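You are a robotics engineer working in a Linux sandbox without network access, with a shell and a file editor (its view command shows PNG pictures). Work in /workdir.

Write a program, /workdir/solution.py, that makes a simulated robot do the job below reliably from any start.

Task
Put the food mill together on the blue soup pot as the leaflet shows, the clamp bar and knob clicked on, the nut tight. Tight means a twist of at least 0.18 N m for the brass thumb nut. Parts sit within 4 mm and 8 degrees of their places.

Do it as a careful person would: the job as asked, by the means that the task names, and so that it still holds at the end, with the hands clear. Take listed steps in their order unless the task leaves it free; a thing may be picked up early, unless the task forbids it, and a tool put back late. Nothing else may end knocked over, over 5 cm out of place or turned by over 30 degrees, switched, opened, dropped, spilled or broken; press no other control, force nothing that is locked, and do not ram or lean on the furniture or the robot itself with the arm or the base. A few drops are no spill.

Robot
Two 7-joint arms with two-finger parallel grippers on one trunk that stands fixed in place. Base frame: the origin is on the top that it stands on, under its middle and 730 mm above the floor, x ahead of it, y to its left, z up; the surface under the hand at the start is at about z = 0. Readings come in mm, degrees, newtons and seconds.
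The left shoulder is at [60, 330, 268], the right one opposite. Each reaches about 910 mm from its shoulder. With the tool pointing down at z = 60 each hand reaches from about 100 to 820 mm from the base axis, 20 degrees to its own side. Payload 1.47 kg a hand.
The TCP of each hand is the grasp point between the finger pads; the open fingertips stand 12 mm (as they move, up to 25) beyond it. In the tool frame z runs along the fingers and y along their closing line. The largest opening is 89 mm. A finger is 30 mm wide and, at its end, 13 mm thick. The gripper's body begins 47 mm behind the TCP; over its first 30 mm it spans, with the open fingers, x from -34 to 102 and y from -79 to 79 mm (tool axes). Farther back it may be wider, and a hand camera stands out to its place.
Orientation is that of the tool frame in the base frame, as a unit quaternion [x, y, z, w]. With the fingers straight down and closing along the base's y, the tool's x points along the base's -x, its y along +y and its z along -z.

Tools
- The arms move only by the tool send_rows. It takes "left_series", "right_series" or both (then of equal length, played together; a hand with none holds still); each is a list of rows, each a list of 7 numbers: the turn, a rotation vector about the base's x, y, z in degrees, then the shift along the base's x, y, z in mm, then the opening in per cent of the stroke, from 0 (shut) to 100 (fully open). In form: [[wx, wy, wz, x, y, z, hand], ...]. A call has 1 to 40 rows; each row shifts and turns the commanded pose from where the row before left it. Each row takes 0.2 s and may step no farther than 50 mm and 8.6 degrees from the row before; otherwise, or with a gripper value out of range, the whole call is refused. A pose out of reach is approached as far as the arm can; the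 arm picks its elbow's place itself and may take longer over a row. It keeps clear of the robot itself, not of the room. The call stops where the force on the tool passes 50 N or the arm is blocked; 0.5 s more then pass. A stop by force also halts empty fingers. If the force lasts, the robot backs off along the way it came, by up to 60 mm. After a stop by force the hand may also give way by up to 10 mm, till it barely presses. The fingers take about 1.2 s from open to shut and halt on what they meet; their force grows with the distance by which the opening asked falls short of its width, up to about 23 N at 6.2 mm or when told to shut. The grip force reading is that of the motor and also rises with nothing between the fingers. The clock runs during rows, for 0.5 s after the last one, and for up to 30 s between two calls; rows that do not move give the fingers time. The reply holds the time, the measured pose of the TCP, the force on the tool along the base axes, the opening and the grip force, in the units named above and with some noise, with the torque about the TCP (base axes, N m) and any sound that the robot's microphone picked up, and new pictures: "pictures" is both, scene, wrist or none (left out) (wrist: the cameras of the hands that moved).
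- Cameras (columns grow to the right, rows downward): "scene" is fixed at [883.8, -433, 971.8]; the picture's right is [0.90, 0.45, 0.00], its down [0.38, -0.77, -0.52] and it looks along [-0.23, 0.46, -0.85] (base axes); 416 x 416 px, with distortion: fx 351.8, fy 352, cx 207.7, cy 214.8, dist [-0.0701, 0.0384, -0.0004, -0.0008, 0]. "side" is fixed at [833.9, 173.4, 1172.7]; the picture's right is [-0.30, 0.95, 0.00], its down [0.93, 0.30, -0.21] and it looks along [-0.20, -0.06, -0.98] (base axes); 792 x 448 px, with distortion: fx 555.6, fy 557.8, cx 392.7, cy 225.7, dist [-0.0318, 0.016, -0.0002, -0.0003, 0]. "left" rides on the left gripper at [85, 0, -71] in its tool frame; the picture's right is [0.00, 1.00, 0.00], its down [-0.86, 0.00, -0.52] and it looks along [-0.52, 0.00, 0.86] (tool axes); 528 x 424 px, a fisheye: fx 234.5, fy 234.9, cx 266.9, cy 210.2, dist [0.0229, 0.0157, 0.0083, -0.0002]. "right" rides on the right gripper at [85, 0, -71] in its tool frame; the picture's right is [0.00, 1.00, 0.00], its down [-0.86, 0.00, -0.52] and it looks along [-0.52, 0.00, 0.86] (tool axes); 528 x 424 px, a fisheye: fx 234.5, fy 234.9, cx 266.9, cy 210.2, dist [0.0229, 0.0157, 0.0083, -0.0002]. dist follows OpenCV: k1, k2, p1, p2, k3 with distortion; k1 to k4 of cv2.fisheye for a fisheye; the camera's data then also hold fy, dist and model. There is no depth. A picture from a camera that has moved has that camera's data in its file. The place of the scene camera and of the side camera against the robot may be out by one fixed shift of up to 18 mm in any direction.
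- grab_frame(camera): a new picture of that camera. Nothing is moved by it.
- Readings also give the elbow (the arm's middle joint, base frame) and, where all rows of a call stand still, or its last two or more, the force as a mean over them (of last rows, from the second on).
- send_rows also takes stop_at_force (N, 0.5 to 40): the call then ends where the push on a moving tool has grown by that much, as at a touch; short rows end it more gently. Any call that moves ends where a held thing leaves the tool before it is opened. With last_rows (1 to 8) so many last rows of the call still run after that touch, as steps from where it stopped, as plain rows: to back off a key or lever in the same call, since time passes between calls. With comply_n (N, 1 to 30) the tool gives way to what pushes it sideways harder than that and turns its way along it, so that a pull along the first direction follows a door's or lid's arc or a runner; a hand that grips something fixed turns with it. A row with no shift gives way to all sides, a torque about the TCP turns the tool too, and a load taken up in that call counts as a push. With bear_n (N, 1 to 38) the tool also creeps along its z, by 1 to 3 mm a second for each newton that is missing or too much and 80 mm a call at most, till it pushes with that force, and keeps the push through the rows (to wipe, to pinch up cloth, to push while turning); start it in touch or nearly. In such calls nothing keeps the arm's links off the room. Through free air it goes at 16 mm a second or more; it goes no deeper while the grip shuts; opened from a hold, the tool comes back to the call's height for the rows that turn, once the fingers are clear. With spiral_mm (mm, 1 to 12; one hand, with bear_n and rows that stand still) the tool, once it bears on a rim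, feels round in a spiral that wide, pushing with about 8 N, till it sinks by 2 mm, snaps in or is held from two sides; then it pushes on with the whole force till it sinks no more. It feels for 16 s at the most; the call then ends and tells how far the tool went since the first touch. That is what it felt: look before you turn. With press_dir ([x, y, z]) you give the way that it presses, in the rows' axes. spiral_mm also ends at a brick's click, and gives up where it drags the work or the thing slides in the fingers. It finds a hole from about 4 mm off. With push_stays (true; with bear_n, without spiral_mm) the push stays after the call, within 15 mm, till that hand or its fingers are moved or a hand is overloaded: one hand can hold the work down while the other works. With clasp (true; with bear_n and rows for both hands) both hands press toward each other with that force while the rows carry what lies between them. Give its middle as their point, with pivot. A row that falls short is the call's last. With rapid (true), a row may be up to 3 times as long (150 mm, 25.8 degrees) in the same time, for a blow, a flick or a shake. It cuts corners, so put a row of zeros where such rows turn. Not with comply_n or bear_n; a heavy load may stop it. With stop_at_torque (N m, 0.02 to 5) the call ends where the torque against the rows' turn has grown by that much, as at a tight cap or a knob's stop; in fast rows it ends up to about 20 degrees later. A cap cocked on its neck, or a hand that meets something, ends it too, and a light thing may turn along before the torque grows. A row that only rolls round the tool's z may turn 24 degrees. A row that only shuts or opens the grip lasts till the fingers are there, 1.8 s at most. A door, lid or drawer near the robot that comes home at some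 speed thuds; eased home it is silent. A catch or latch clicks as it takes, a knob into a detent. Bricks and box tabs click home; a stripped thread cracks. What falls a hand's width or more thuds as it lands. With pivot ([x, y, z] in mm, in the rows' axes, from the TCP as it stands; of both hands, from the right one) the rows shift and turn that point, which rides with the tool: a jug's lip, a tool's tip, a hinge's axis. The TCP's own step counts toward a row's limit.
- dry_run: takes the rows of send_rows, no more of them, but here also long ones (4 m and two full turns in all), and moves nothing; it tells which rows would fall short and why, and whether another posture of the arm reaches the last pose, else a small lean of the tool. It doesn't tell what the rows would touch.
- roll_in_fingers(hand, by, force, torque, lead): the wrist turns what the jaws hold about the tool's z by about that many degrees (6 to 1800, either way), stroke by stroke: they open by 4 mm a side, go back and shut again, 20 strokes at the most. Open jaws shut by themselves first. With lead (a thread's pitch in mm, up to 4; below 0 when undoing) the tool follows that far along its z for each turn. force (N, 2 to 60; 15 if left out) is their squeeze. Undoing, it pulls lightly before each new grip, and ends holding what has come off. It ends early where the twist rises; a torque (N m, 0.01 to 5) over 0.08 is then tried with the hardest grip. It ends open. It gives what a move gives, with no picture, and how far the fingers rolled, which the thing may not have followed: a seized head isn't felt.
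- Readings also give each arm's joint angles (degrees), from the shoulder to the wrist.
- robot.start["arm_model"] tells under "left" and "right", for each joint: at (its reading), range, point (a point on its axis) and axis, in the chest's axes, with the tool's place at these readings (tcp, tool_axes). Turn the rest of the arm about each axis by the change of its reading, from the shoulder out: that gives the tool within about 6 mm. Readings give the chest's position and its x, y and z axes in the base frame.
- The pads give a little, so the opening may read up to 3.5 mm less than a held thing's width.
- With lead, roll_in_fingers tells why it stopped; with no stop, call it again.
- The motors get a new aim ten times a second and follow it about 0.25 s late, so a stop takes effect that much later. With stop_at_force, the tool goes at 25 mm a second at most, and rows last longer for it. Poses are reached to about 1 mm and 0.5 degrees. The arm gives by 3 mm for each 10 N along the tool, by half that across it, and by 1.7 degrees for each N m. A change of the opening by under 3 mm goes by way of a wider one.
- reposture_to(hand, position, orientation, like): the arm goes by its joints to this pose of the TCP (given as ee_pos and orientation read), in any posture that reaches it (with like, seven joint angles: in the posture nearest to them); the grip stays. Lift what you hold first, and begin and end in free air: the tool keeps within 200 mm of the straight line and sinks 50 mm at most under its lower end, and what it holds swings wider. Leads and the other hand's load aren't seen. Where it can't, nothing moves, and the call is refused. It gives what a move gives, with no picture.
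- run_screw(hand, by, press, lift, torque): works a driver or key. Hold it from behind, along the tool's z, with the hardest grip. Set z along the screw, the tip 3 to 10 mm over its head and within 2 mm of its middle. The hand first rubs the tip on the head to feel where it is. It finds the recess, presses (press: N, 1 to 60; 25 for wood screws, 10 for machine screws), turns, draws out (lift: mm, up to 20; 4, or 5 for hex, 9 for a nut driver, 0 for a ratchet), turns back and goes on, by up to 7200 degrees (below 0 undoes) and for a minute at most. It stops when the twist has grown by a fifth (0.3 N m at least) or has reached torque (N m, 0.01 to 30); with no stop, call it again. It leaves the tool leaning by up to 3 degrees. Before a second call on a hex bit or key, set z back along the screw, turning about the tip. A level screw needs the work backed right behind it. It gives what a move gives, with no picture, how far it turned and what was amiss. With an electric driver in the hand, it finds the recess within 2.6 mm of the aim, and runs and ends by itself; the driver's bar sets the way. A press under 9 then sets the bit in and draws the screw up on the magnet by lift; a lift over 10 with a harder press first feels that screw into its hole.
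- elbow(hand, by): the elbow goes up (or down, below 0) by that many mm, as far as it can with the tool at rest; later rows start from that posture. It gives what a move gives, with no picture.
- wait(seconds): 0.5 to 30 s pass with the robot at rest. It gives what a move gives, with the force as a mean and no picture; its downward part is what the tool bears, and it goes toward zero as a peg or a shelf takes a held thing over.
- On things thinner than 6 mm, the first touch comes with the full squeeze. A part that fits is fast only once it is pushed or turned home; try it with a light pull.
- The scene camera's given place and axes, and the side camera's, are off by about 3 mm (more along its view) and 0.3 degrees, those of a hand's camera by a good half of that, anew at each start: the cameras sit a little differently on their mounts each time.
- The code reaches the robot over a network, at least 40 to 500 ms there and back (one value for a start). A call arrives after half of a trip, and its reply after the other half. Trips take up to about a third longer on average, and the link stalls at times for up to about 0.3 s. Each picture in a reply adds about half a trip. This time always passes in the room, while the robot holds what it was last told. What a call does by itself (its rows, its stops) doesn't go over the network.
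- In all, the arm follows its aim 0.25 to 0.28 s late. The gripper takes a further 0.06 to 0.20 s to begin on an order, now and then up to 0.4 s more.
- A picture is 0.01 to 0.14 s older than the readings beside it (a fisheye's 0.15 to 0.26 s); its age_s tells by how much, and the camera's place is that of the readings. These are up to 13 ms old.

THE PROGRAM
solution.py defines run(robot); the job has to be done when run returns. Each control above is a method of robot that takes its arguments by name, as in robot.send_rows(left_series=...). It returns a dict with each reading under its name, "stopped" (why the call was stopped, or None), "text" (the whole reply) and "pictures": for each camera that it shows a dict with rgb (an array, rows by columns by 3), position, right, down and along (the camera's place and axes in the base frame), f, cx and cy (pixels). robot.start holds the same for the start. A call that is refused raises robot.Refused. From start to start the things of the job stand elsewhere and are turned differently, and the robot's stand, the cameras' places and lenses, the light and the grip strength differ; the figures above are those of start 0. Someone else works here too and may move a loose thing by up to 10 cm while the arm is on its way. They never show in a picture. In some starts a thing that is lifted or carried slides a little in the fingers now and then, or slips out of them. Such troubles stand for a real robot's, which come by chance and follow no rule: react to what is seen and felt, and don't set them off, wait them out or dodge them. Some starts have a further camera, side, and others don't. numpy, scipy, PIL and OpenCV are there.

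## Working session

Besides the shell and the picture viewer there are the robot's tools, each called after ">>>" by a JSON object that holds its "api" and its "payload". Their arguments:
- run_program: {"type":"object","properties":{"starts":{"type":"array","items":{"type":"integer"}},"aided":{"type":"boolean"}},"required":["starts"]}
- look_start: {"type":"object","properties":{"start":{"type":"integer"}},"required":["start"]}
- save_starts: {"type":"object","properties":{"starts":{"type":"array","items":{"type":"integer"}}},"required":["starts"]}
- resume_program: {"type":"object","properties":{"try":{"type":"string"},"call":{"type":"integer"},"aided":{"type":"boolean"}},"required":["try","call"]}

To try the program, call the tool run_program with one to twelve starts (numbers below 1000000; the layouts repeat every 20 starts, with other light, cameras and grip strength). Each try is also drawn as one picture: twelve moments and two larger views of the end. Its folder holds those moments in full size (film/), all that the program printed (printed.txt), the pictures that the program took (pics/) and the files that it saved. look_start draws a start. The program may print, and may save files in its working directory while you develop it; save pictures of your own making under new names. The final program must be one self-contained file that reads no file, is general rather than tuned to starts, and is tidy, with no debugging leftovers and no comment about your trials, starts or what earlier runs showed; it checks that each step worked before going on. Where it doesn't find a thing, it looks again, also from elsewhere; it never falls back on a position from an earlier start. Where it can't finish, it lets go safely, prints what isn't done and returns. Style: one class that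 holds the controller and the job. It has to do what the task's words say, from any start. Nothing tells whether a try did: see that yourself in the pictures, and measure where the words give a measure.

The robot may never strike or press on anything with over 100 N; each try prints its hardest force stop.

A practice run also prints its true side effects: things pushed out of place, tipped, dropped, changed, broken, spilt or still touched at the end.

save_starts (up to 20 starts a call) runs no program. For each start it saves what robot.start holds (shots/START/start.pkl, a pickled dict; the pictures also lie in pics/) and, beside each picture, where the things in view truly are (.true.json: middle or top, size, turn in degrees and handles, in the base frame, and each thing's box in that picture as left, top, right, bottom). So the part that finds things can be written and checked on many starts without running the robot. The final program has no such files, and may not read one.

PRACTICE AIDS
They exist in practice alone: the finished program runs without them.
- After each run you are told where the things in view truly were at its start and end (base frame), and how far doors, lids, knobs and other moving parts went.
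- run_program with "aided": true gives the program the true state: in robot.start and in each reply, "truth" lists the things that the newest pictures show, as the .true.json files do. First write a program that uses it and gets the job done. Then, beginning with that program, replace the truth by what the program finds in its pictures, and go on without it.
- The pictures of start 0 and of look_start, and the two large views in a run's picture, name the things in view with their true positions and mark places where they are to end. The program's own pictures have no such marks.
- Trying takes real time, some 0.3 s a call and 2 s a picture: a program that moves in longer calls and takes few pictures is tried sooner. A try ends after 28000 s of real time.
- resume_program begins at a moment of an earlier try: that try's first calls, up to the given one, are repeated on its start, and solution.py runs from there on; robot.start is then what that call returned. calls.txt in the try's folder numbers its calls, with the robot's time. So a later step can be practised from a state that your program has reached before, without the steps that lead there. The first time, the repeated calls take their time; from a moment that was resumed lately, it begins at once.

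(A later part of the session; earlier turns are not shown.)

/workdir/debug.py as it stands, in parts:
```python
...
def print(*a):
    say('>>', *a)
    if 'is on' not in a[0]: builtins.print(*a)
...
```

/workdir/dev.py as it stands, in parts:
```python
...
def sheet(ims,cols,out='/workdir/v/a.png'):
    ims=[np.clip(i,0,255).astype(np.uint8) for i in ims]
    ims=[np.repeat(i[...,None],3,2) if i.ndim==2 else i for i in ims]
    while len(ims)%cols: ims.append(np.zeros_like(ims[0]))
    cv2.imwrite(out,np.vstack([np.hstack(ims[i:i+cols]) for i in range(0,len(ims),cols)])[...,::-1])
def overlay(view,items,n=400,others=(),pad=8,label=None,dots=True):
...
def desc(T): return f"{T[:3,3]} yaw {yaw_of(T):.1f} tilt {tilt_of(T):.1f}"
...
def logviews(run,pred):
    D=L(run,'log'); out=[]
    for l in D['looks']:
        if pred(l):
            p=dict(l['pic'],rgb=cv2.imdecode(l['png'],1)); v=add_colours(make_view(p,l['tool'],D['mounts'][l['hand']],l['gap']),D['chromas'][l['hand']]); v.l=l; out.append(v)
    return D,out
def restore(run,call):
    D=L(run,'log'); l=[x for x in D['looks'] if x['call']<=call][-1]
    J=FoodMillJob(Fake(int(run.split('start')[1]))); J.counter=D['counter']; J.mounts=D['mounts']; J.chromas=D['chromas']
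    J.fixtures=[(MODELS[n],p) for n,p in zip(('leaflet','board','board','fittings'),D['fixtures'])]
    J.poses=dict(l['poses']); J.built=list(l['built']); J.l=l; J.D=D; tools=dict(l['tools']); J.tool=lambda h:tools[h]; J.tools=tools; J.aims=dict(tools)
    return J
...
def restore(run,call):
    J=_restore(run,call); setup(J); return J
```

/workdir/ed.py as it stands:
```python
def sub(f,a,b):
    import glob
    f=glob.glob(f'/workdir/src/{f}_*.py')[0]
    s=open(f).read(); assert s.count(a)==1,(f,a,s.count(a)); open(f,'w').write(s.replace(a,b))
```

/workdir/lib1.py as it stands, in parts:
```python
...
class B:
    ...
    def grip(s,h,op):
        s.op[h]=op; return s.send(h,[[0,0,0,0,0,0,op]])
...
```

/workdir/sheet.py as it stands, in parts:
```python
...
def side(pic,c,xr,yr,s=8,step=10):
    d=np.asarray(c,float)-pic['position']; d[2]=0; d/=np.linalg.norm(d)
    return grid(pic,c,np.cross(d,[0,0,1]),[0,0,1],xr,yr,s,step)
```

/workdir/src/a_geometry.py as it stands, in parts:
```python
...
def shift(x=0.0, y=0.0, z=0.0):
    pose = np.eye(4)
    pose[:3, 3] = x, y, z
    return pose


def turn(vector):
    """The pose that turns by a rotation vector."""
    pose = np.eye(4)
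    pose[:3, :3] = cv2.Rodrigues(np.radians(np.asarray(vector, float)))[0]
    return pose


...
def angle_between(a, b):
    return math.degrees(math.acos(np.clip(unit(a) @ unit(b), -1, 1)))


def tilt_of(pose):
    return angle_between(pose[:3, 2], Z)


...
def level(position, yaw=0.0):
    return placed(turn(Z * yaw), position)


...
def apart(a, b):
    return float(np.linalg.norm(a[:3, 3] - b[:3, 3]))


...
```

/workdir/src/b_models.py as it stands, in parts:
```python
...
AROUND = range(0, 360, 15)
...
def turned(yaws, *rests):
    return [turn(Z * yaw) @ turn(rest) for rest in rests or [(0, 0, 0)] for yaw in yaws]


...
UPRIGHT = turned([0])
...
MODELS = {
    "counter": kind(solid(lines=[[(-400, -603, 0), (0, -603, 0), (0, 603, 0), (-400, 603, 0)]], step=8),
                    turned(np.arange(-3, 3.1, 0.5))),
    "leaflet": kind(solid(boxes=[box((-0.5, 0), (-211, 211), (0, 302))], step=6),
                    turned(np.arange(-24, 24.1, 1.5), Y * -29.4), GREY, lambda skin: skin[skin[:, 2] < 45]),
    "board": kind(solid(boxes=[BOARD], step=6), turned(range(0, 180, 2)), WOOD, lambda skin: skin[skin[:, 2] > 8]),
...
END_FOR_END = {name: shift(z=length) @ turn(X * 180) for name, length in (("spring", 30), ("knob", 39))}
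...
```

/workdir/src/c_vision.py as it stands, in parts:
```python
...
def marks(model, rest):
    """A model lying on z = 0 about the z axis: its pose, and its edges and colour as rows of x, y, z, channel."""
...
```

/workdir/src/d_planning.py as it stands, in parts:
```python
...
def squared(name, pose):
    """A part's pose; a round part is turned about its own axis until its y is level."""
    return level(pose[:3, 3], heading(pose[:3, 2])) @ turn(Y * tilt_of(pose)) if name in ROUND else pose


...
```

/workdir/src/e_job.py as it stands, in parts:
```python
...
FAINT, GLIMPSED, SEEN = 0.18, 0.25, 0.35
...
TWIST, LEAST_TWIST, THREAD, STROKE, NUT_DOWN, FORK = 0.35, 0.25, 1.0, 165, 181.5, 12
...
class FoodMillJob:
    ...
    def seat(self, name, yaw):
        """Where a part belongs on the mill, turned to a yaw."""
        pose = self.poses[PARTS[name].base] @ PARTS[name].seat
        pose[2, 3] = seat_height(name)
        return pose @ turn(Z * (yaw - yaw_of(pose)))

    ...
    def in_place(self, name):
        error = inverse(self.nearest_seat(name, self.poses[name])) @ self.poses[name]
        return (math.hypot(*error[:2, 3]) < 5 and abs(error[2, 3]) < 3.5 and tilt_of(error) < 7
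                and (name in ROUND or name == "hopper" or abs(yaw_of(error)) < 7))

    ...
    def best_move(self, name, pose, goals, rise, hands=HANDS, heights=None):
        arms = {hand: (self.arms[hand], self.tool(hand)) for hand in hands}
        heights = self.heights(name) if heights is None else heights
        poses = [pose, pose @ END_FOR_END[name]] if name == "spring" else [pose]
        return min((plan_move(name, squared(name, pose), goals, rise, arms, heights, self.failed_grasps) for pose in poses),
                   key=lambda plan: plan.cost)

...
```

```bash
cd /workdir && cat src/a_geometry.py; grep -n "nut" runs/035_start42/trace.txt | cut -c1-220 | head -70
```

```text
"""Put the food mill together on the blue soup pot.

Lengths are in mm and angles in degrees. A pose is a 4 x 4 matrix. Every part has a small solid
model, whose pose is found by fitting the model's edges to the hand cameras' pictures.
"""
import contextlib
import functools
import itertools
import math
import re
from types import SimpleNamespace

import cv2
import numpy as np
from scipy.spatial.distance import cdist
from scipy.spatial.transform import Rotation

# ---------------------------------------------------------------------------------------- poses

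X, Y, Z = np.eye(3)


def unit(v):
    return v / (np.linalg.norm(v, axis=-1, keepdims=True) + 1e-12)


def shift(x=0.0, y=0.0, z=0.0):
    pose = np.eye(4)
    pose[:3, 3] = x, y, z
    return pose


def turn(vector):
    """The pose that turns by a rotation vector."""
    pose = np.eye(4)
    pose[:3, :3] = cv2.Rodrigues(np.radians(np.asarray(vector, float)))[0]
    return pose


def inverse(pose):
    return np.linalg.inv(pose)


def carry(pose, points):
    return np.asarray(points, float) @ pose[:3, :3].T + pose[:3, 3]


def rotation_of(pose):
    return Rotation.from_matrix(pose[:3, :3]).as_rotvec(degrees=True)


def placed(pose, position):
    """The same orientation at another position."""
    pose = pose.copy()
    pose[:3, 3] = position
    return pose


def heading(vector):
    return math.degrees(math.atan2(vector[1], vector[0]))


def wrap(angle, period=360.0):
    return (angle + period / 2) % period - period / 2


def angle_between(a, b):
    return math.degrees(math.acos(np.clip(unit(a) @ unit(b), -1, 1)))


def tilt_of(pose):
    return angle_between(pose[:3, 2], Z)


def swing(a, b):
    """The shortest turn from direction a to direction b."""
    axis = np.cross(a, b)
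    if np.linalg.norm(axis) < 1e-9:
        axis = np.cross(a, X if abs(a[0]) < 0.9 else Y)
    return turn(unit(axis) * angle_between(a, b))


def yaw_of(pose):
    return heading((swing(pose[:3, 2], Z) @ pose)[:3, 0])


def level(position, yaw=0.0):
    return placed(turn(Z * yaw), position)


def levelled(pose, pivot):
    """The pose stood upright about one of its own points."""
    return level(carry(pose, pivot), yaw_of(pose)) @ shift(*-pivot)


def apart(a, b):
    return float(np.linalg.norm(a[:3, 3] - b[:3, 3]))


def askew(a, b):
    return float(np.linalg.norm(rotation_of(a @ inverse(b))))


def midway(a, b):
    return placed(turn(rotation_of(b @ inverse(a)) / 2) @ a, (a + b)[:3, 3] / 2)


# --------------------------------------------------------------------------------------- solids


def lathe(profile, frame=shift()):
    """A solid of revolution from an anticlockwise (r, z) outline, about the frame's z."""
    start = np.array(profile, float)
    end = np.roll(start, -1, axis=0)
    normal = unit((end - start) @ np.array([[0.0, -1.0], [1.0, 0.0]]))
    return SimpleNamespace(frame=frame, back=inverse(frame), start=start, end=end, normal=normal)


def rod(radius, bottom, top, frame=shift()):
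    return lathe([(0, bottom), (radius, bottom), (radius, top), (0, top)], frame)


def tube(bore, radius, bottom, top):
    return lathe([(bore, bottom), (radius, bottom), (radius, top), (bore, top)])


def box(xs, ys, zs):
    return np.array([xs, ys, zs], float).T


def solid(lathes=(), boxes=(), lines=(), sheet=(), step=1.5):
    """A model: solids of revolution, boxes, further edges as polylines, and points of a thin sheet."""
    segments = [(a, b) for line in lines for a, b in zip(line[:-1], line[1:])]
    for low, high in boxes:
        corners = [np.where(pick, high, low) for pick in itertools.product((0, 1), repeat=3)]
        segments += [(a, b) for a, b in itertools.combinations(corners, 2) if np.sum(a != b) == 1]
    points, tangents = [np.zeros((0, 3))], [np.zeros((0, 3))]
    for a, b in segments:
        a, b = np.array(a, float), np.array(b, float)
        points.append(between(a, b, step))
        tangents.append(np.tile(unit(b - a), (len(points[-1]), 1)))
    model = SimpleNamespace(lathes=list(lathes), boxes=list(boxes), step=step,
                            points=np.vstack(points), tangents=np.vstack(tangents))
    model.skin = np.vstack([surface(model, min(2.5 * step, 4)), *sheet])
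    model.middle = (model.skin.min(axis=0) + model.skin.max(axis=0)) / 2
    model.radius = np.linalg.norm(model.skin - model.middle, axis=1).max()
    return model


def between(a, b, step):
    count = max(1, round(np.linalg.norm(b - a) / step))
    return a + (b - a) * ((np.arange(count) + 0.5) / count)[:, None]


def ring(radius, z, step):
    """Points and tangents of a circle about the z axis."""
    angle = np.linspace(0, 2 * np.pi, max(8, round(2 * np.pi * radius / step)), endpoint=False)
    cos, sin = np.cos(angle), np.sin(angle)
    return np.c_[radius * cos, radius * sin, z + 0 * cos], np.c_[-sin, cos, 0 * cos]


def lathe_edges(body, eye, step):
    """The creases and outlines of a solid of revolution as seen from eye."""
    eye = carry(body.back, eye)
    reach, bearing = math.hypot(eye[0], eye[1]) + 1e-9, math.atan2(eye[1], eye[0])
    points, tangents = [], []
    for i, ((r0, z0), (r1, z1), normal) in enumerate(zip(body.start, body.end, body.normal)):
        if r0 > 0:
            circle, along = ring(r0, z0, step)
            before = body.normal[i - 1]
            if before @ normal > 0.8:
                sight = np.c_[circle[:, :2] @ eye[:2] / r0 - r0, eye[2] - circle[:, 2]]
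                outline = (sight @ before) * (sight @ normal) < 0
                circle, along = circle[outline], along[outline]
            points.append(circle)
            tangents.append(along)
        if normal[0] > 1e-6:
            cos = (r0 + normal[1] / normal[0] * (z0 - eye[2])) / reach
            for angle in (bearing - math.acos(cos), bearing + math.acos(cos)) if abs(cos) < 1 else ():
                out = np.array([math.cos(angle), math.sin(angle), 0.0])
                a, b = out * (r0 + 0.02) + Z * z0, out * (r1 + 0.02) + Z * z1
                points.append(between(a, b, step))
                tangents.append(np.tile(unit(b - a), (len(points[-1]), 1)))
    return carry(body.frame, np.vstack(points)), np.vstack(tangents) @ body.frame[:3, :3].T


def hidden(model, points, eye):
    """Which of the points the model hides from eye (all in the model's frame)."""
    result = np.zeros(len(points), bool)
    length = np.linalg.norm(eye - points, axis=1, keepdims=True)
    with np.errstate(all="ignore"):
        for low, high in model.boxes:
            way = (eye - points) / length
            t0, t1 = (low + 0.02 - points) / way, (high - 0.02 - points) / way
            enter = np.maximum(np.minimum(t0, t1).max(axis=1), 0)
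            result |= np.minimum(np.maximum(t0, t1).min(axis=1), length[:, 0]) > enter + 0.3
        for body in model.lathes:
            p = carry(body.back, points)
            way = (carry(body.back, eye) - p) / length
            (r0, z0), (r1, z1) = body.start.T, body.end.T
            z1 = np.where(z1 == z0, z0 + 1e-3, z1)
            slope = (r1 - r0) / (z1 - z0)
            r, dr = r0 + slope * (p[:, 2:] - z0), slope * way[:, 2:]
            a = (way[:, :2] ** 2).sum(axis=1, keepdims=True) - dr * dr
            b = (p[:, :2] * way[:, :2]).sum(axis=1, keepdims=True) - r * dr
            c = (p[:, :2] ** 2).sum(axis=1, keepdims=True) - r * r
            root = np.sqrt(b * b - a * c)
            for t in ((-b - root) / a, (-b + root) / a):
                share = (p[:, 2:] + t * way[:, 2:] - z0) / (z1 - z0)
                result |= ((t > 0.5) & (t < length) & (share > 0) & (share < 1) & (r0 + r1 > 0)).any(axis=1)
    return result


def visible_edges(model, eye):
    parts = [(model.points, model.tangents)] + [lathe_edges(body, eye, model.step) for body in model.lathes]
    points, tangents = np.vstack([p for p, _ in parts]), np.vstack([t for _, t in parts])
    seen = ~hidden(model, points, eye)
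    return points[seen], tangents[seen]


def distance(model, points):
    """The distance of points from the model's surface, below zero inside a box."""
    result = np.full(len(points), np.inf)
    for low, high in model.boxes:
        out = np.maximum(low - points, points - high)
        result = np.minimum(result, np.linalg.norm(np.maximum(out, 0), axis=1) + np.minimum(out.max(axis=1), 0))
    for body in model.lathes:
        p = carry(body.back, points)
        flat = np.c_[np.hypot(p[:, 0], p[:, 1]), p[:, 2]][:, None] - body.start
        edge = body.end - body.start
        share = np.clip((flat * edge).sum(axis=2) / (edge * edge).sum(axis=1), 0, 1)
        result = np.minimum(result, np.linalg.norm(flat - share[..., None] * edge, axis=2).min(axis=1))
    return result


def surface(model, step):
    """Points spread over the model's surface."""
    points = [model.points[::max(1, round(step / model.step))]]
    for low, high in model.boxes:
        axes = [np.linspace(a, b, 2 + int((b - a) / step)) for a, b in zip(low, high)]
        grid = np.stack(np.meshgrid(*axes), axis=-1).reshape(-1, 3)
        points.append(grid[((grid == low) | (grid == high)).any(axis=1)])
    for body in model.lathes:
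        for a, b in zip(body.start, body.end):
            points += [carry(body.frame, ring(r, z, step)[0]) for r, z in [a, *between(a, b, step)] if r > 0]
    return np.vstack(points)
71:402s #195 search nut 0.65  [ 646.8 -459.7    5.3] y-1.5 t30.9 [err [-0.3  0.5 -2.1] y-100 t30]
87:514s #245 search nut 0.63  [ 647.  -459.9    5.1] y-41.0 t29.2 [err [-0.2  0.2 -2.1] y-100 t30]
88:514s #245 APPROACH nut right final=True cost 13.4 w26.6 gap 42.6 grip [-7.4  0.  28.1] pitch 20 goalyaw -15 j [ 12  37 -30  94  22  54 -15]
93:537s #255 >> The nut slipped out of the fingers.
99:561s #271 search nut 0.59  [ 592.2 -280.9   23.3] y163.6 t101.4 [err [ 1.8 -0.8 -0.2] y-105 t90]
100:586s #280 search nut 0.72  [ 591.2 -280.2   21.8] y166.1 t93.1 [err [ 0.7 -0.3 -0.6] y-105 t90]
101:586s #280 APPROACH nut right final=True cost 21.8 w26.6 gap 42.6 grip [-21.6   0.    7.8] pitch 90 goalyaw 105 j [ 12   2  -6 142 -75  13  93]
114:645s #316 SITS nut False [0.69, 0.7] [498.1 -76.3 180.2] y105.0 t4.1 off [ 0.7 -0.4 -4.8] [err [-0.1  1.2  0. ] y-167 t176]
115:657s #322 search nut 0.75 171.2781028792378 [498.5 -77.5 180.1] y104.9 t7.1 [err [ 0.1  0.4 -0.1] y-167 t176]
116:657s #322 APPROACH nut right final=True cost 8.0 w26.6 gap 42.6 grip [ 0.  -0.  26.4] pitch 0 goalyaw 105 j [ 19   6  14 104  -6  70 -86]
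125:693s #344 SITS nut False [0.66, 0.67] [498.7 -77.1 179.3] y105.1 t5.0 off [ 0.9 -0.4 -5.7] [err [ 0.4 -0.5 -0.9] y-171 t176]
126:701s #348 search nut 0.71 170.16515661196817 [498.7 -77.4 179.6] y105.0 t7.5 [err [ 0.5 -0.4 -0.7] y-171 t176]
127:701s #348 APPROACH nut right final=True cost 8.0 w26.6 gap 42.6 grip [ 0.  -0.  26.4] pitch 0 goalyaw 105 j [ 18   7  15 104  -7  70 -78]
131:720s #358 >> The nut slipped out of the fingers.
136:742s #370 search nut 0.06  [ 452.9 -185.3   17.7] y88.1 t91.0 [err [ -82.9 -109.5 -138.5] y-175 t180]
138:779s #386 search nut 0.06  [612.9 -77.9  -0.6] y-0.0 t7.3 [err [  76.4  -10.7 -148.9] y-175 t180]
139:779s #386 search nut 0.04 76 [ 534.6 -102.9   81.3] y-135.5 t32.1 [err [ -4.5 -37.6 -68.1] y-175 t180]
140:779s #386 search nut 0.05 92 [551.3 -92.8 102.2] y145.9 t89.7 [err [  8.9 -20.4 -53.8] y-175 t180]
141:779s #386 search nut 0.52 144 [535.3 -67.9 148.1] y135.6 t0.0 [err [-0.7  0.1 -0.1] y-175 t180]
142:805s #392 search nut 0.68 140.11260077853268 [535.6 -67.9 147.6] y135.6 t0.0 [err [-0.4  0.2 -0.6] y-175 t180]
143:805s #392 APPROACH nut right final=True cost 7.0 w26.6 gap 42.6 grip [ 0.   0.  24.9] pitch 0 goalyaw 0 j [ 23  14   7 100  -2  66   4]
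152:841s #413 SITS nut False [0.66, 0.69] [497.4 -76.7 179.1] y-0.0 t2.0 off [-0.8 -0.2 -5.9] [err [-0.7  0.6 -1.1] y-179 t176]
153:849s #417 search nut 0.67 170.64304371167353 [497.5 -76.6 179.2] y-0.1 t0.0 [err [-0.5  0.4 -1. ] y-179 t176]
154:849s #417 APPROACH nut right final=True cost 7.7 w26.6 gap 42.6 grip [-0.  -0.  26.4] pitch 0 goalyaw 90 j [ 24   6   8 104  -3  70  21]
163:885s #438 SITS nut False [0.68, 0.69] [497.8 -77.1 179.5] y90.0 t2.9 off [-0.1 -0.4 -5.5] [err [-0.4  0.3 -0.7] y-180 t176]
164:893s #442 search nut 0.70 170.87515324431803 [497.3 -76.4 178.9] y90.0 t0.0 [err [-0.7  0.6 -1.3] y-180 t176]
165:893s #442 APPROACH nut right final=True cost 7.0 w26.6 gap 42.6 grip [-0.  -0.  24.9] pitch 0 goalyaw 105 j [ 24   7   9 104  -4  71  31]
174:928s #463 SITS nut False [0.67, 0.69] [497.2 -76.3 178.6] y105.1 t1.8 off [-0.   0.4 -6.4] [err [-0.9 -0.  -1.6] y-177 t176]
175:938s #467 search nut 0.68 170.13952892544066 [497.2 -76.  178.4] y134.0 t0.0 [err [-0.8 -0.  -1.8] y-177 t176]
176:938s #467 APPROACH nut right final=True cost 8.6 w26.6 gap 42.6 grip [ 0.  -0.  27.9] pitch 0 goalyaw 90 j [ 22   5  10 105  -3  70  16]
185:974s #488 SITS nut False [0.66, 0.67] [498.7 -77.  179.9] y89.7 t2.2 off [ 0.8 -0.1 -5.1] [err [ 0.6  0.3 -0.3] y178 t176]
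186:982s #492 search nut 0.67 171.39975732805866 [497.9 -76.5 179.2] y0.0 t0.0 [err [-0.1  0.5 -1. ] y178 t176]
187:982s #492 APPROACH nut right final=True cost 7.7 w26.6 gap 42.6 grip [-0.  -5.  24.9] pitch 0 goalyaw 105 j [ 21   7  11 103  -3  71  17]
196:1017s #513 SITS nut False [0.68, 0.7] [498.  -76.2 179. ] y105.4 t2.4 off [ 0.5  0.3 -6. ] [err [-0.1  0.1 -1.2] y175 t176]
197:1025s #517 search nut 0.69 170.46950278934008 [497.6 -76.  178.6] y-0.0 t0.0 [err [-0.3 -0.  -1.6] y175 t176]
198:1025s #517 APPROACH nut right final=True cost 8.6 w26.6 gap 42.6 grip [ 0.  -0.  27.9] pitch 0 goalyaw 105 j [ 21   7  12 103  -4  71  11]
207:1059s #538 SITS nut False [0.67, 0.68] [498.  -76.7 179.2] y104.9 t2.3 off [-0.  -0.2 -5.8] [err [-0.  -0.3 -1. ] y179 t176]
208:1066s #542 search nut 0.70 170.66739185968746 [497.8 -76.6 179.2] y104.9 t0.0 [err [-0.2 -0.6 -1. ] y179 t176]
209:1066s #542 APPROACH nut right final=True cost 6.8 w26.6 gap 42.6 grip [ 0.  -0.  23.4] pitch 0 goalyaw 90 j [ 20   7  12 103  -4  71   9]
218:1101s #563 SITS nut False [0.66, 0.67] [498.2 -76.6 179.7] y89.9 t2.7 off [ 0.1 -0.2 -5.3] [err [ 0.1 -0.2 -0.5] y179 t176]
219:1108s #567 search nut 0.68 171.10768531975623 [497.3 -76.3 178.6] y89.8 t0.0 [err [-0.7 -0.3 -1.6] y179 t176]
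220:1108s #567 APPROACH nut right final=True cost 8.5 w26.6 gap 42.6 grip [ 0.   5.  26.4] pitch 0 goalyaw 105 j [ 20   7  12 103  -5  71  19]
229:1143s #588 SITS nut False [0.68, 0.69] [497.6 -76.5 179.6] y104.9 t2.8 off [-0.3 -0.3 -5.4] [err [-0.5 -0.1 -0.7] y-174 t176]
230:1143s #588 >> Stopped: the nut won't go in its place. Not done: putting the nut on, putting the knob on, tightening the nut, setting the mill true.
```

```bash
cd /workdir && cat > t55.py <<'E'
from dev import *
D,V=logviews('035_start42',lambda l: l['call'] in range(240,420))
ims=[]
for v in V:
    t=v.l['truth'].get('nut')
    if not t: continue
    c=np.array(t['centre'],float); d=np.linalg.norm(c-v.eye)
    print(v.l['call'],v.l['hand'],c,t['tilt'],t['size'] if 'size' in t else '',round(d), bool(v.l['load']))
    if d<215 and len(ims)<20:
        ims.append(overlay(v,[(MODELS['nut'],shift(*c)@shift(z=-7.8))],300,dots=False,label=f"{v.l['call']} t{t['tilt']}"))
sheet(ims,5)
print(t)
E
python3 t55.py
```

```text
243 right [ 651. -461.   14.] 30 [28.0, 27.0, 16.0] 214 False
245 right [ 651. -461.   14.] 30 [28.0, 27.0, 16.0] 170 False
252 right [ 652. -461.   38.] 29 [28.0, 27.0, 16.0] 126 True
255 right [ 583. -278.   22.] 90 [28.0, 27.0, 16.0] 256 True
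265 left [ 583. -278.   22.] 90 [28.0, 27.0, 16.0] 716 False
265 right [ 583. -278.   22.] 90 [28.0, 27.0, 16.0] 429 False
267 left [ 583. -278.   22.] 90 [28.0, 27.0, 16.0] 468 False
267 right [ 583. -278.   22.] 90 [28.0, 27.0, 16.0] 357 False
269 left [ 583. -278.   22.] 90 [28.0, 27.0, 16.0] 601 False
269 right [ 583. -278.   22.] 90 [28.0, 27.0, 16.0] 364 False
271 left [ 583. -278.   22.] 90 [28.0, 27.0, 16.0] 726 False
271 right [ 583. -278.   22.] 90 [28.0, 27.0, 16.0] 466 False
278 right [ 583. -278.   22.] 90 [28.0, 27.0, 16.0] 270 False
280 right [ 583. -278.   22.] 90 [28.0, 27.0, 16.0] 214 False
292 right [ 583. -278.   47.] 90 [28.0, 27.0, 16.0] 125 True
295 right [532. -91. 208.] 93 [28.0, 27.0, 16.0] 125 True
299 right [498. -78. 219.] 179 [28.0, 27.0, 16.0] 125 True
306 right [498. -79. 198.] 179 [28.0, 27.0, 16.0] 124 True
314 right [498. -77. 188.] 176 [28.0, 27.0, 16.0] 166 False
316 right [498. -77. 188.] 176 [28.0, 27.0, 16.0] 176 False
320 right [498. -77. 188.] 176 [28.0, 27.0, 16.0] 212 False
322 right [498. -77. 188.] 176 [28.0, 27.0, 16.0] 169 False
330 right [498. -77. 212.] 176 [28.0, 27.0, 16.0] 124 True
332 right [527. -69. 219.] 178 [28.0, 27.0, 16.0] 124 True
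334 right [498. -77. 219.] 178 [28.0, 27.0, 16.0] 124 True
342 right [498. -76. 188.] 176 [28.0, 27.0, 16.0] 164 False
344 right [498. -76. 188.] 176 [28.0, 27.0, 16.0] 177 False
346 right [498. -76. 188.] 176 [28.0, 27.0, 16.0] 211 False
348 right [498. -76. 188.] 176 [28.0, 27.0, 16.0] 166 False
356 right [498. -76. 213.] 176 [28.0, 27.0, 16.0] 123 True
358 right [536. -68. 156.] 180 [28.0, 27.0, 16.0] 173 True
364 left [536. -68. 156.] 180 [28.0, 27.0, 16.0] 464 False
364 right [536. -68. 156.] 180 [28.0, 27.0, 16.0] 409 False
366 left [536. -68. 156.] 180 [28.0, 27.0, 16.0] 238 False
366 right [536. -68. 156.] 180 [28.0, 27.0, 16.0] 324 False
368 left [536. -68. 156.] 180 [28.0, 27.0, 16.0] 346 False
368 right [536. -68. 156.] 180 [28.0, 27.0, 16.0] 221 False
370 left [536. -68. 156.] 180 [28.0, 27.0, 16.0] 480 False
370 right [536. -68. 156.] 180 [28.0, 27.0, 16.0] 233 False
378 right [536. -68. 156.] 180 [28.0, 27.0, 16.0] 165 False
382 right [536. -68. 156.] 180 [28.0, 27.0, 16.0] 151 False
386 right [536. -68. 156.] 180 [28.0, 27.0, 16.0] 173 False
390 right [536. -68. 156.] 180 [28.0, 27.0, 16.0] 209 False
392 right [536. -68. 156.] 180 [28.0, 27.0, 16.0] 166 False
399 right [536. -68. 181.] 180 [28.0, 27.0, 16.0] 122 True
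401 right [ 505. -106.  219.] 180 [28.0, 27.0, 16.0] 122 True
403 right [498. -76. 219.] 179 [28.0, 27.0, 16.0] 122 True
411 right [498. -77. 188.] 176 [28.0, 27.0, 16.0] 162 False
413 right [498. -77. 188.] 176 [28.0, 27.0, 16.0] 174 False
415 right [498. -77. 188.] 176 [28.0, 27.0, 16.0] 211 False
417 right [498. -77. 188.] 176 [28.0, 27.0, 16.0] 166 False
{'name': 'brass thumb nut', 'centre': [498.0, -77.0, 188.0], 'size': [28.0, 27.0, 16.0], 'yaw': -179.0, 'tilt': 176, 'foot_top_z': [179.0, 197.0]}
```

View /workdir/v/a.png

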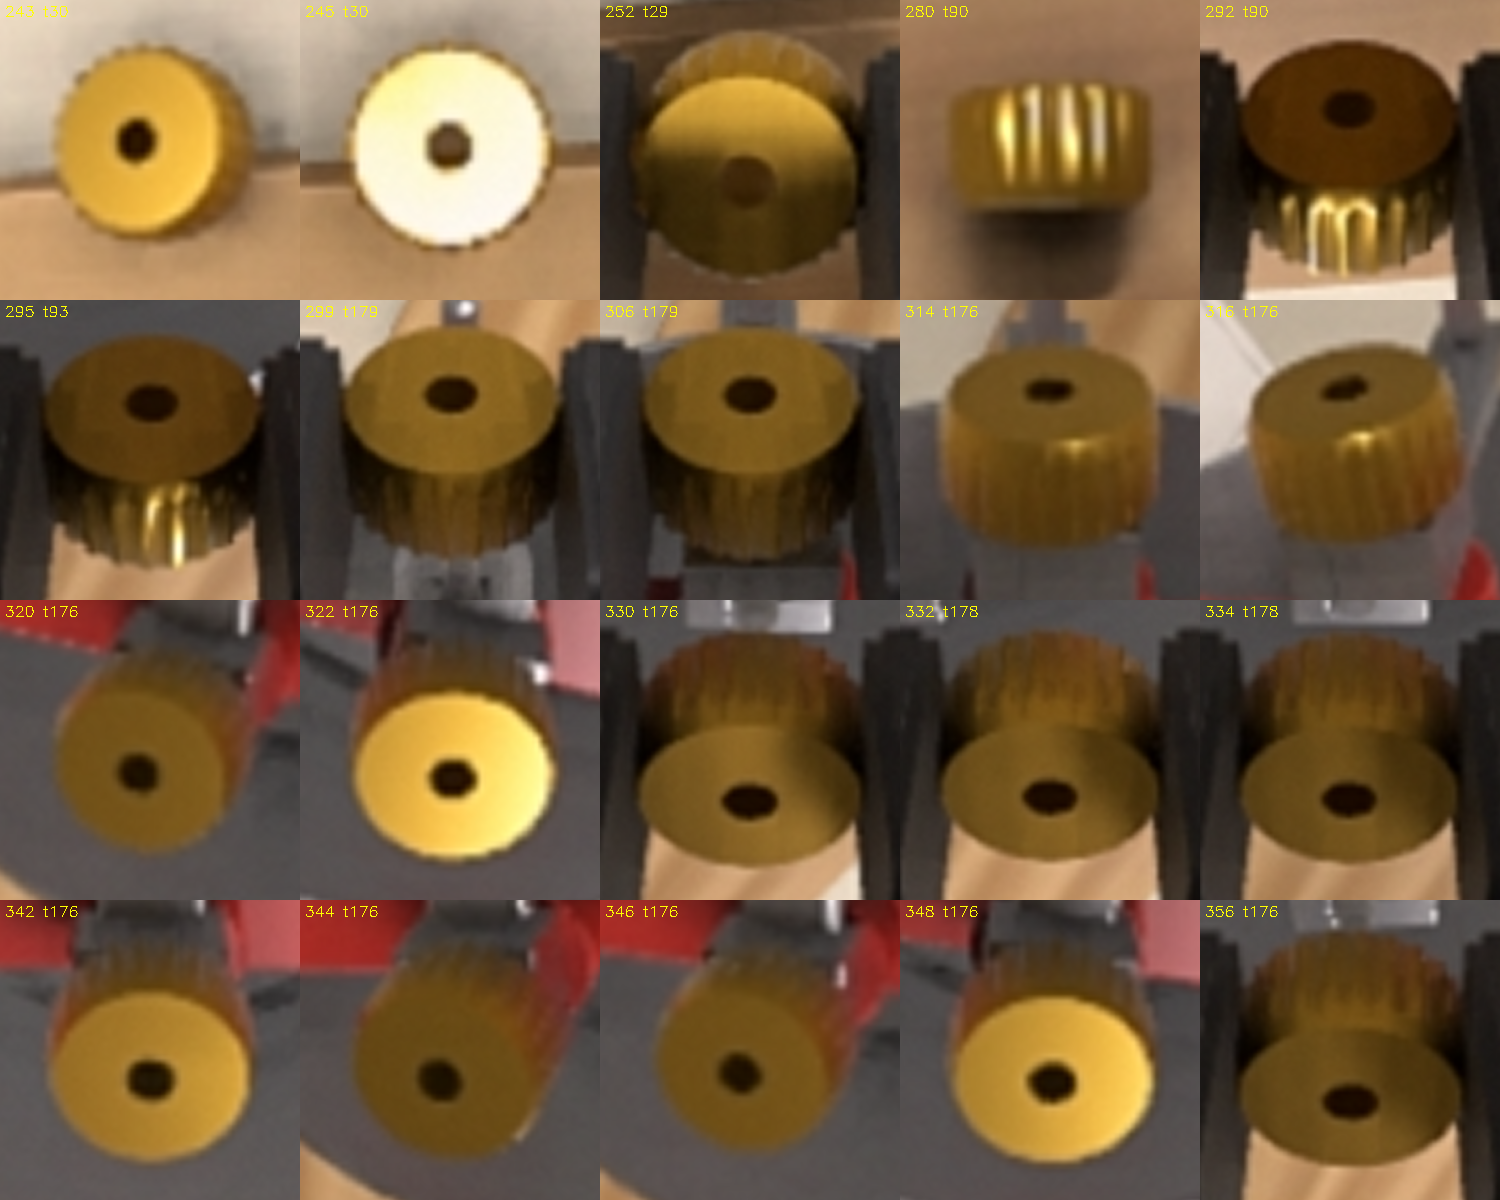

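```bash
cd /workdir && ls runs | wc -l; for f in runs/*/trace.txt; do n=$(grep -c "slipped out" $f); if [ $n -gt 0 ]; then echo "== $f"; grep -A14 "slipped out" $f | grep -E "slipped out|search" | cut -c1-150 | head -6; fi; done; ls runs/*/trace.txt | wc -l
```

```text
97
== runs/017_start0/trace.txt
141s #73 >> The disc slipped out of the fingers.
170s #92 search disc 0.83  [483.7 384.7   6.8] y90.0 t0.0 [err [-0.3 -0.3 -2.3] y73 t0]
170s #92 search paddle 0.62  [381.9 563.2   5.1] y105.9 t12.0 [err [ 0.1 -0.  -0.8] y105 t12]
170s #92 search bar 0.74  [633.3 270.5   3.1] y108.2 t0.0 [err [ 0.3 -0.5 -1.8] y109 t3]
170s #92 search knob 0.79  [ 601.7 -241.3    7.9] y-0.0 t0.0 [err [ 0.7 -0.3 -1.1] y142 t0]
== runs/018_start1/trace.txt
430s #246 >> The nut slipped out of the fingers.
454s #258 search knob 0.55  [ 680.1 -252.1    5.2] y-4.9 t77.3 [err [ 1.5 -0.8 -3.6] y86 t85]
454s #258 search nut 0.39  [ 655.6 -333.5    6.2] y0.0 t0.0 [err [-0.3 -1.5 -3. ] y-109 t0]
481s #273 search nut 0.38  [ 655.6 -333.5    6.4] y0.1 t0.0 [err [-0.4 -1.5 -2.8] y-109 t0]
481s #273 search nut 0.38 76 [ 655.6 -333.5    6.4] y0.1 t0.0 [err [-0.4 -1.5 -2.8] y-109 t0]
481s #273 search nut 0.38 92 [ 655.6 -333.5    6.4] y0.1 t0.0 [err [-0.4 -1.5 -2.8] y-109 t0]
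== runs/023_start11/trace.txt
620s #276 >> The nut slipped out of the fingers.
647s #291 search knob 0.71  [436.3  63.8  -2.4] y-0.0 t8.0 [err [-1.   0.8 -2.6] y-50 t0]
647s #291 search nut 0.48  [620.6 -34.8  -1.7] y-0.2 t0.0 [err [-0.4  0.2 -1.9] y-20 t0]
680s #306 search nut 0.58  [621.5 -30.2   1.7] y-92.4 t36.3 [err [-0.6  0.3 -0. ] y-20 t0]
680s #306 search nut 0.60 76 [622.1 -30.4   0.9] y-93.4 t37.8 [err [-0.5  0.1 -1. ] y-20 t0]
680s #306 search nut 0.52 92 [622.1 -30.5   0. ] y-94.0 t37.8 [err [-0.7  0.1 -1.8] y-20 t0]
== runs/024_start16/trace.txt
934s #373 >> The knob slipped out of the fingers.
965s #389 search knob 0.54  [ 514.1 -324.8   17.9] y127.3 t89.4 [err [-0.5 -0.8 -3.9] y-143 t85]
998s #404 search knob 0.54  [ 514.2 -324.5   18. ] y128.2 t88.8 [err [-0.7 -0.7 -3.6] y-143 t85]
998s #404 search knob 0.54 76 [ 514.2 -324.5   17.9] y128.3 t88.6 [err [-0.7 -0.7 -3.6] y-143 t85]
998s #404 search knob 0.54 92 [ 514.2 -324.5   17.9] y128.3 t88.6 [err [-0.7 -0.7 -3.6] y-143 t85]
998s #404 search knob 0.54 144 [ 514.2 -324.5   17.9] y128.3 t88.6 [err [-0.7 -0.7 -3.6] y-143 t85]
== runs/026_start13/trace.txt
368s #200 >> The crank slipped out of the fingers.
386s #212 search knob 0.53  [554.3 -14.8  -4.9] y0.0 t5.1 [err [-0.1 -1.2 -5. ] y174 t0]
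386s #212 search nut 0.60  [701.  -42.4  -3.1] y0.2 t0.0 [err [ 1.1  0.6 -3.3] y83 t0]
386s #212 search crank 0.51  [615.4 169.4  11.1] y-6.5 t88.2 [err [0.4 0.6 2.2] y-7 t90]
418s #229 search crank 0.49  [615.7 169.3   9.2] y-9.5 t88.2 [err [ 0.6  0.4 -1.1] y-7 t90]
418s #229 search crank 0.49 76 [615.7 169.3   9.2] y-9.5 t88.2 [err [ 0.6  0.4 -1.1] y-7 t90]
== runs/031_start23/trace.txt
232s #99 >> The paddle slipped out of the fingers.
252s #110 search paddle 0.56  [371.6 373.1  10.5] y-154.7 t13.2 [err [-0.3  0.7 -0.7] y-154 t14]
252s #110 search bar 0.68  [643.9 325.9  -0.1] y105.8 t0.0 [err [-0.1  0.9 -4.9] y-73 t3]
252s #110 search knob 0.59  [ 636.1 -377.8   -0.8] y0.0 t0.0 [err [ 0.1 -0.8 -0.8] y21 t0]
252s #110 search nut 0.65  [ 490.3 -203.4    7.3] y0.0 t0.0 [err [-0.7 -1.4 -1.9] y-33 t0]
252s #110 search crank 0.55  [584.7 206.9   6.7] y-81.7 t0.0 [err [-0.9  1.  -2.5] y-82 t0]
== runs/034_start8/trace.txt
105s #31 >> The hopper slipped out of the fingers.
132s #47 search hopper 0.66  [472.9 -85.7   5.8] y-26.2 t5.3 [err [0.5 0.6 0.7] y-26 t5]
132s #47 search disc 0.83  [438.7 267.7   8.9] y90.1 t0.0 [err [-0.3  0.7 -0.3] y8 t0]
132s #47 search paddle 0.68  [535.8 484.5   7.7] y82.1 t0.0 [err [-0.2  0.4  0. ] y82 t0]
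132s #47 search bar 0.74  [700.2 167.7  -1.1] y100.8 t0.0 [err [ 0.2  0.7 -2. ] y101 t0]
132s #47 search knob 0.59  [631.8  55.6  -1.6] y0.0 t4.8 [err [ 1.2  0.4 -1.7] y-110 t0]
== runs/035_start42/trace.txt
537s #255 >> The nut slipped out of the fingers.
561s #271 search knob 0.62  [633.3 -86.3  -3.1] y-0.1 t11.2 [err [ 2.6  2.2 -3.5] y-161 t0]
561s #271 search nut 0.59  [ 592.2 -280.9   23.3] y163.6 t101.4 [err [ 1.8 -0.8 -0.2] y-105 t90]
586s #280 search nut 0.72  [ 591.2 -280.2   21.8] y166.1 t93.1 [err [ 0.7 -0.3 -0.6] y-105 t90]
720s #358 >> The nut slipped out of the fingers.
742s #370 search knob 0.65  [633.7 -85.7  -4. ] y-0.1 t12.2 [err [ 2.8  2.5 -4.5] y-161 t0]
54
```

```bash
cd /workdir && grep -h "SITS nut" runs/0[23]*/trace.txt | grep -v "t176" | cut -c1-150; cat ed.py; cat exp14.py | head -40
```

```text
500s #261 SITS nut True [0.72, 0.72] [508.1  31.2 185.3] y-135.0 t1.3 off [-0.2 -0.4 -0. ] [err [-0.1 -0.   0.1] y80 t0]
573s #292 SITS nut True [0.61, 0.61] [498.5 -73.2 184.5] y135.0 t1.2 off [-0.6 -0.8 -0.6] [err [ 0.3 -0.3 -0.7] y-103 t0]
535s #252 SITS nut True [0.74, 0.74] [672.2 -31.3 184.6] y150.0 t1.1 off [-0.9  1.4 -1.5] [err [ 1.1 -0.1 -1.6] y61 t1]
555s #305 SITS nut True [0.68, 0.68] [443.8 125.9 184.6] y164.7 t1.4 off [ 0.4 -0.7 -2.2] [err [-0.4  0.  -1.6] y-149 t0]
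774s #346 SITS nut True [0.69, 0.69] [566.6  70.7 185.5] y75.0 t0.9 off [ 0.8 -0.6  0.5] [err [ 0.6 -0.2  0.3] y-35 t0]
592s #262 SITS nut True [0.66, 0.66] [463.4  53.4 185.1] y134.7 t0.5 off [ 0.5 -0.2  0.1] [err [-0.6  0.4 -1.1] y-60 t1]
466s #254 SITS nut True [0.64, 0.63] [444.3  53.6 184.2] y165.0 t0.6 off [-0.7 -1.  -0.8] [err [-0.8 -0.4 -1. ] y84 t0]
462s #253 SITS nut True [0.76, 0.76] [609.   66.1 185.1] y179.9 t1.6 off [0.2 0.3 0.1] [err [-0.1  0.3 -0.1] y77 t0]
494s #244 SITS nut True [0.71, 0.71] [445.4   9.4 185.2] y165.0 t0.8 off [-1.1 -1.1  0.2] [err [0.3 0.4 0. ] y-74 t0]
515s #252 SITS nut True [0.82, 0.82] [584.3 -75.3 185.6] y165.3 t2.1 off [-0.9  1.1  0.6] [err [-0.  -0.2  0.4] y-119 t0]
586s #257 SITS nut True [0.65, 0.65] [465.4  54.5 185.2] y135.0 t1.1 off [-0.1 -0.6  0.2] [err [-0.7 -0.3  0. ] y-67 t0]
552s #263 SITS nut True [0.68, 0.68] [503.2  55.9 184.2] y-75.0 t1.2 off [-0.8 -0.5 -0.8] [err [-0.9 -0.1 -1. ] y-144 t0]
517s #252 SITS nut True [0.82, 0.82] [583.7 -75.7 185.6] y150.0 t2.0 off [-1.1  1.   0.6] [err [-0.5  0.4  0.4] y-122 t0]
546s #256 SITS nut True [0.75, 0.75] [671.1 -32.6 184.4] y150.0 t1.3 off [-1.3  0.  -0.6] [err [ 0.9 -0.6 -0.8] y52 t0]
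519s #281 SITS nut True [0.68, 0.69] [445.   54.5 184.7] y164.8 t1.2 off [ 0.7 -0.  -0.3] [err [-0.1 -0.4 -1.5] y88 t0]
514s #253 SITS nut True [0.79, 0.79] [582.1 -75.8 185.3] y150.0 t2.0 off [-0.9  1.2  0.3] [err [-0.1 -0.6  0.1] y-129 t0]
736s #380 SITS nut True [0.7, 0.7] [446.4  54.2 184.5] y150.3 t0.8 off [-0.4 -1.2 -0.5] [err [ 0.2  0.3 -0.7] y88 t0]
454s #248 SITS nut True [0.74, 0.74] [609.8  62.5 185.4] y165.0 t1.4 off [-0.1  0.9  0.4] [err [-0.3  0.6  0.2] y78 t0]
517s #260 SITS nut True [0.69, 0.69] [447.2   7.6 184.6] y164.9 t1.0 off [ 0.4  0.1 -0.4] [err [ 0.   0.5 -0.6] y-87 t0]
517s #251 SITS nut True [0.78, 0.78] [585.8 -76.3 184.9] y150.0 t2.4 off [-1.2  0.6 -0.1] [err [ 0.5 -0.1 -0.3] y-132 t0]
645s #327 SITS nut True [0.66, 0.66] [616.3  72.2 185.1] y150.1 t0.3 off [-2.1 -0.4  0.1] [err [ 0.3  0.3 -0.1] y36 t0]
630s #298 SITS nut True [0.73, 0.73] [662.7 -20.3 185.2] y150.0 t0.2 off [-0.4  0.2  0.2] [err [ 0.7 -0.3 -0. ] y66 t0]
591s #288 SITS nut True [0.68, 0.67] [456.8 177.2 184.4] y135.0 t0.3 off [-0.2  0.7 -0.6] [err [-0.2 -0.8 -0.8] y-138 t0]
550s #247 SITS nut True [0.5, 0.5] [526.6  -1.2 184.9] y0.0 t0.5 off [-1.7 -1.9 -0.1] [err [-0.4 -0.2 -0.3] y-83 t0]
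594s #289 SITS nut True [0.68, 0.67] [483.4 -32.7 184.6] y-180.0 t0.5 off [-0.1  0.1 -0.4] [err [-0.7  0.2 -0.6] y-28 t0]
497s #257 SITS nut True [0.65, 0.65] [516.8 -76.6 184.2] y165.0 t1.0 off [-0.2  0.6 -0.8] [err [ 0.6 -0.6 -1. ] y-127 t0]
476s #249 SITS nut True [0.62, 0.62] [592.7  23.2 184.8] y-75.0 t1.1 off [-0.3 -1.5 -0.2] [err [-0.4  0.2 -0.4] y169 t0]
559s #273 SITS nut True [0.68, 0.68] [448.6 127.3 184.8] y119.9 t1.6 off [-0.1 -0.3 -0.2] [err [ 0.4 -0.6 -0.4] y-144 t0]
728s #352 SITS nut True [0.61, 0.61] [515.3 -76.1 185.2] y120.2 t1.2 off [0.3 0.3 0.2] [err [ 0.1 -0.  -0. ] y-138 t0]
621s #280 SITS nut True [0.71, 0.71] [440.    8.7 184.7] y135.0 t2.0 off [-0.3  0.3 -0.3] [err [-0.2 -0.1 -0.5] y-132 t0]
556s #277 SITS nut True [0.65, 0.65] [453.4  95.  183.7] y150.3 t1.4 off [ 0.2  0.8 -1.3] [err [-0.8  1.1 -1.5] y-136 t0]
499s #260 SITS nut True [0.75, 0.75] [627.9 -35.2 185.3] y-165.0 t1.1 off [-0.3  0.9  0.3] [err [-0.2 -0.1 -0.9] y68 t0]
622s #274 SITS nut True [0.7, 0.7] [465.3  53.8 185.5] y135.0 t1.2 off [0.3 0.9 0.5] [err [ 0.1 -0.1  0.3] y-54 t0]
658s #278 SITS nut True [0.75, 0.75] [659.6 -36.7 185.1] y150.0 t1.0 off [0.1 0.3 0.1] [err [-0.5 -0.6 -0.1] y-59 t0]
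def sub(f,a,b):
    import glob
    f=glob.glob(f'/workdir/src/{f}_*.py')[0]
    s=open(f).read(); assert s.count(a)==1,(f,a,s.count(a)); open(f,'w').write(s.replace(a,b))


def build(self):
    views = self.survey(0); self.map_counter(views); self.take_stock(views); self.find("pot"); self.built.append("pot")
    say('POT0', versus('pot', self.poses['pot']))
    self.put_on("hopper"); self.built.append("hopper")
    self.track(self.over_mill(255)); say('HOP', desc(self.poses['hopper']), LOG.truth['hopper']['centre'], LOG.truth['pot']['centre'])
    self.poses['pot'] = shift(2, -2) @ self.poses['pot']
    self.measure("pot", self.over_mill(255, 120))
FoodMillJob.build = build
```

```bash
cd /workdir && cp -r src old/src_035 && cat > e23.py <<'E'
from ed import sub
sub('b','''(("spring", 30), ("knob", 39))}''','''(("spring", 30), ("nut", 15.6), ("knob", 39))}''')
sub('d','''PITCHES = (0, 10, -10, 20, -20, 32, -32, 45, -45, 56, -56, 66, -66, 90, -90)''',
'''PITCHES = (0, 10, -10, 20, -20, 32, -32, 45, -45, 56, -56, 66, -66, 90, -90, 124, -124, 135, -135, 148, -148)''')
sub('e','''            pose = upright if upright_score > 0.93 * score else pose
        return pose, score
''','''            pose = upright if upright_score > 0.93 * score else pose
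        if score and name == "nut" and angle_between(pose[:3, 2], self.poses.get(name, pose)[:3, 2]) > 120:
            pose = pose @ END_FOR_END[name]
        return pose, score
''')
sub('e','''        """Measure a part that was put on the mill, and tell whether it is in its place."""
''','''        """Measure a part that was put on the mill, and tell whether it is in its place.

        The nut looks alike from both ends, but upside down it doesn't take the thread and sinks onto the crank.
        """
''')
sub('e','''        self.poses[name], score = max(fits, key=lambda fit: fit[1])
        return score > GLIMPSED and self.in_place(name)
''','''        pose, score = max(fits, key=lambda fit: fit[1])
        sunk = name == "nut" and score > GLIMPSED and pose[2, 3] < NUT_DOWN and apart(pose, self.seat(name, 0)) < 10
        self.poses[name] = pose @ END_FOR_END[name] if sunk else pose
        return score > GLIMPSED and self.in_place(name)
''')
sub('e','''            lying = shift(z=0.5) @ marks(MODELS[name], squared(name, pose))[0]
            for place in places:
                turns = [at @ lying for at in place]
                if plan.cost == math.inf and move_to([(0, at) for at in turns], 40).cost < math.inf:
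                    plan = move_to([(self.best_move(name, at, goals, rise).cost if due else 0, at) for at in turns], 40)
''','''            overturned = name in END_FOR_END and tilt_of(pose) > 135
            lying = shift(z=0.5) @ marks(MODELS[name], turn(Y * 90) if overturned else squared(name, pose))[0]
            spins = turned(AROUND[::3]) if overturned else UPRIGHT
            for place in places:
                turns = [at @ lying for at in place]
                if plan.cost == math.inf and move_to([(0, at @ spin) for at in turns for spin in spins], 40).cost < math.inf:
                    costs = [self.best_move(name, at, goals, rise).cost if due else 0 for at in turns]
                    plan = move_to([(cost, at @ spin) for cost, at in zip(costs, turns) for spin in spins], 40)
''')
sub('e','''        A part whose turn hasn't come is only laid elsewhere. With rough, only the arms' reach counts.
''','''        A part whose turn hasn't come is only laid elsewhere, and one that is upside down is laid on its side.
        With rough, only the arms' reach counts.
''')
E
python3 e23.py && cat > t56.py <<'E'
from dev import *
for call in (322,392):
    J=restore('035_start42',call)
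    J.reading=dict(J.reading)
    print(desc(J.poses['nut']),J.built)
    for P in (J.poses['nut'], level((620,-350,0)), level((450,350,8.5)), level((700,100,0))):
        J.poses['nut']=P@END_FOR_END['nut']
        t=time.time(); p=J.plan('nut'); 
        print(call,desc(P),f'{time.time()-t:.1f}s', p and (p.hand,p.final,round(p.cost,1),p.grip[:3,3],round(angle_between(p.grip[:3,2],-Z)),desc(p.goal),'leans',round(angle_between((p.pose@p.grip)[:3,2],-Z)),round(angle_between((p.goal@p.grip)[:3,2],-Z))))
        if p:
            J.poses['nut']=p.goal; t=time.time(); p=J.plan('nut')
            print('    then',f'{time.time()-t:.1f}s', p and (p.hand,p.final,round(p.cost,1),p.grip[:3,3],round(angle_between(p.grip[:3,2],-Z))))
E
python3 t56.py
```

```text
[498.15 -76.29 180.23] yaw 105.0 tilt 4.1 ['pot', 'hopper', 'disc', 'paddle', 'spring', 'bar', 'crank']
322 [498.15 -76.29 180.23] yaw 105.0 tilt 4.1 64.4s ('right', False, np.float64(43.5), array([ 11.57, -11.57,  -8.56]), 135, '[520.  232.2  22.2] yaw -45.0 tilt 90.0', 'leans', 48, 45)
    then 2.5s ('left', np.True_, np.float64(17.4), array([-17.77,   0.  ,  18.5 ]), 45)
322 [ 620. -350.    0.] yaw 0.0 tilt 0.0 40.5s None
322 [450.  350.    8.5] yaw 0.0 tilt 0.0 59.8s None
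322 [700. 100.   0.] yaw 0.0 tilt 0.0 39.6s None
[535.33 -67.94 148.11] yaw 135.6 tilt 0.0 ['pot', 'hopper', 'disc', 'paddle', 'spring', 'bar', 'crank']
392 [535.33 -67.94 148.11] yaw 135.6 tilt 0.0 78.3s None
392 [ 620. -350.    0.] yaw 0.0 tilt 0.0 37.4s None
392 [450.  350.    8.5] yaw 0.0 tilt 0.0 49.2s None
392 [700. 100.   0.] yaw 0.0 tilt 0.0 31.1s None
```

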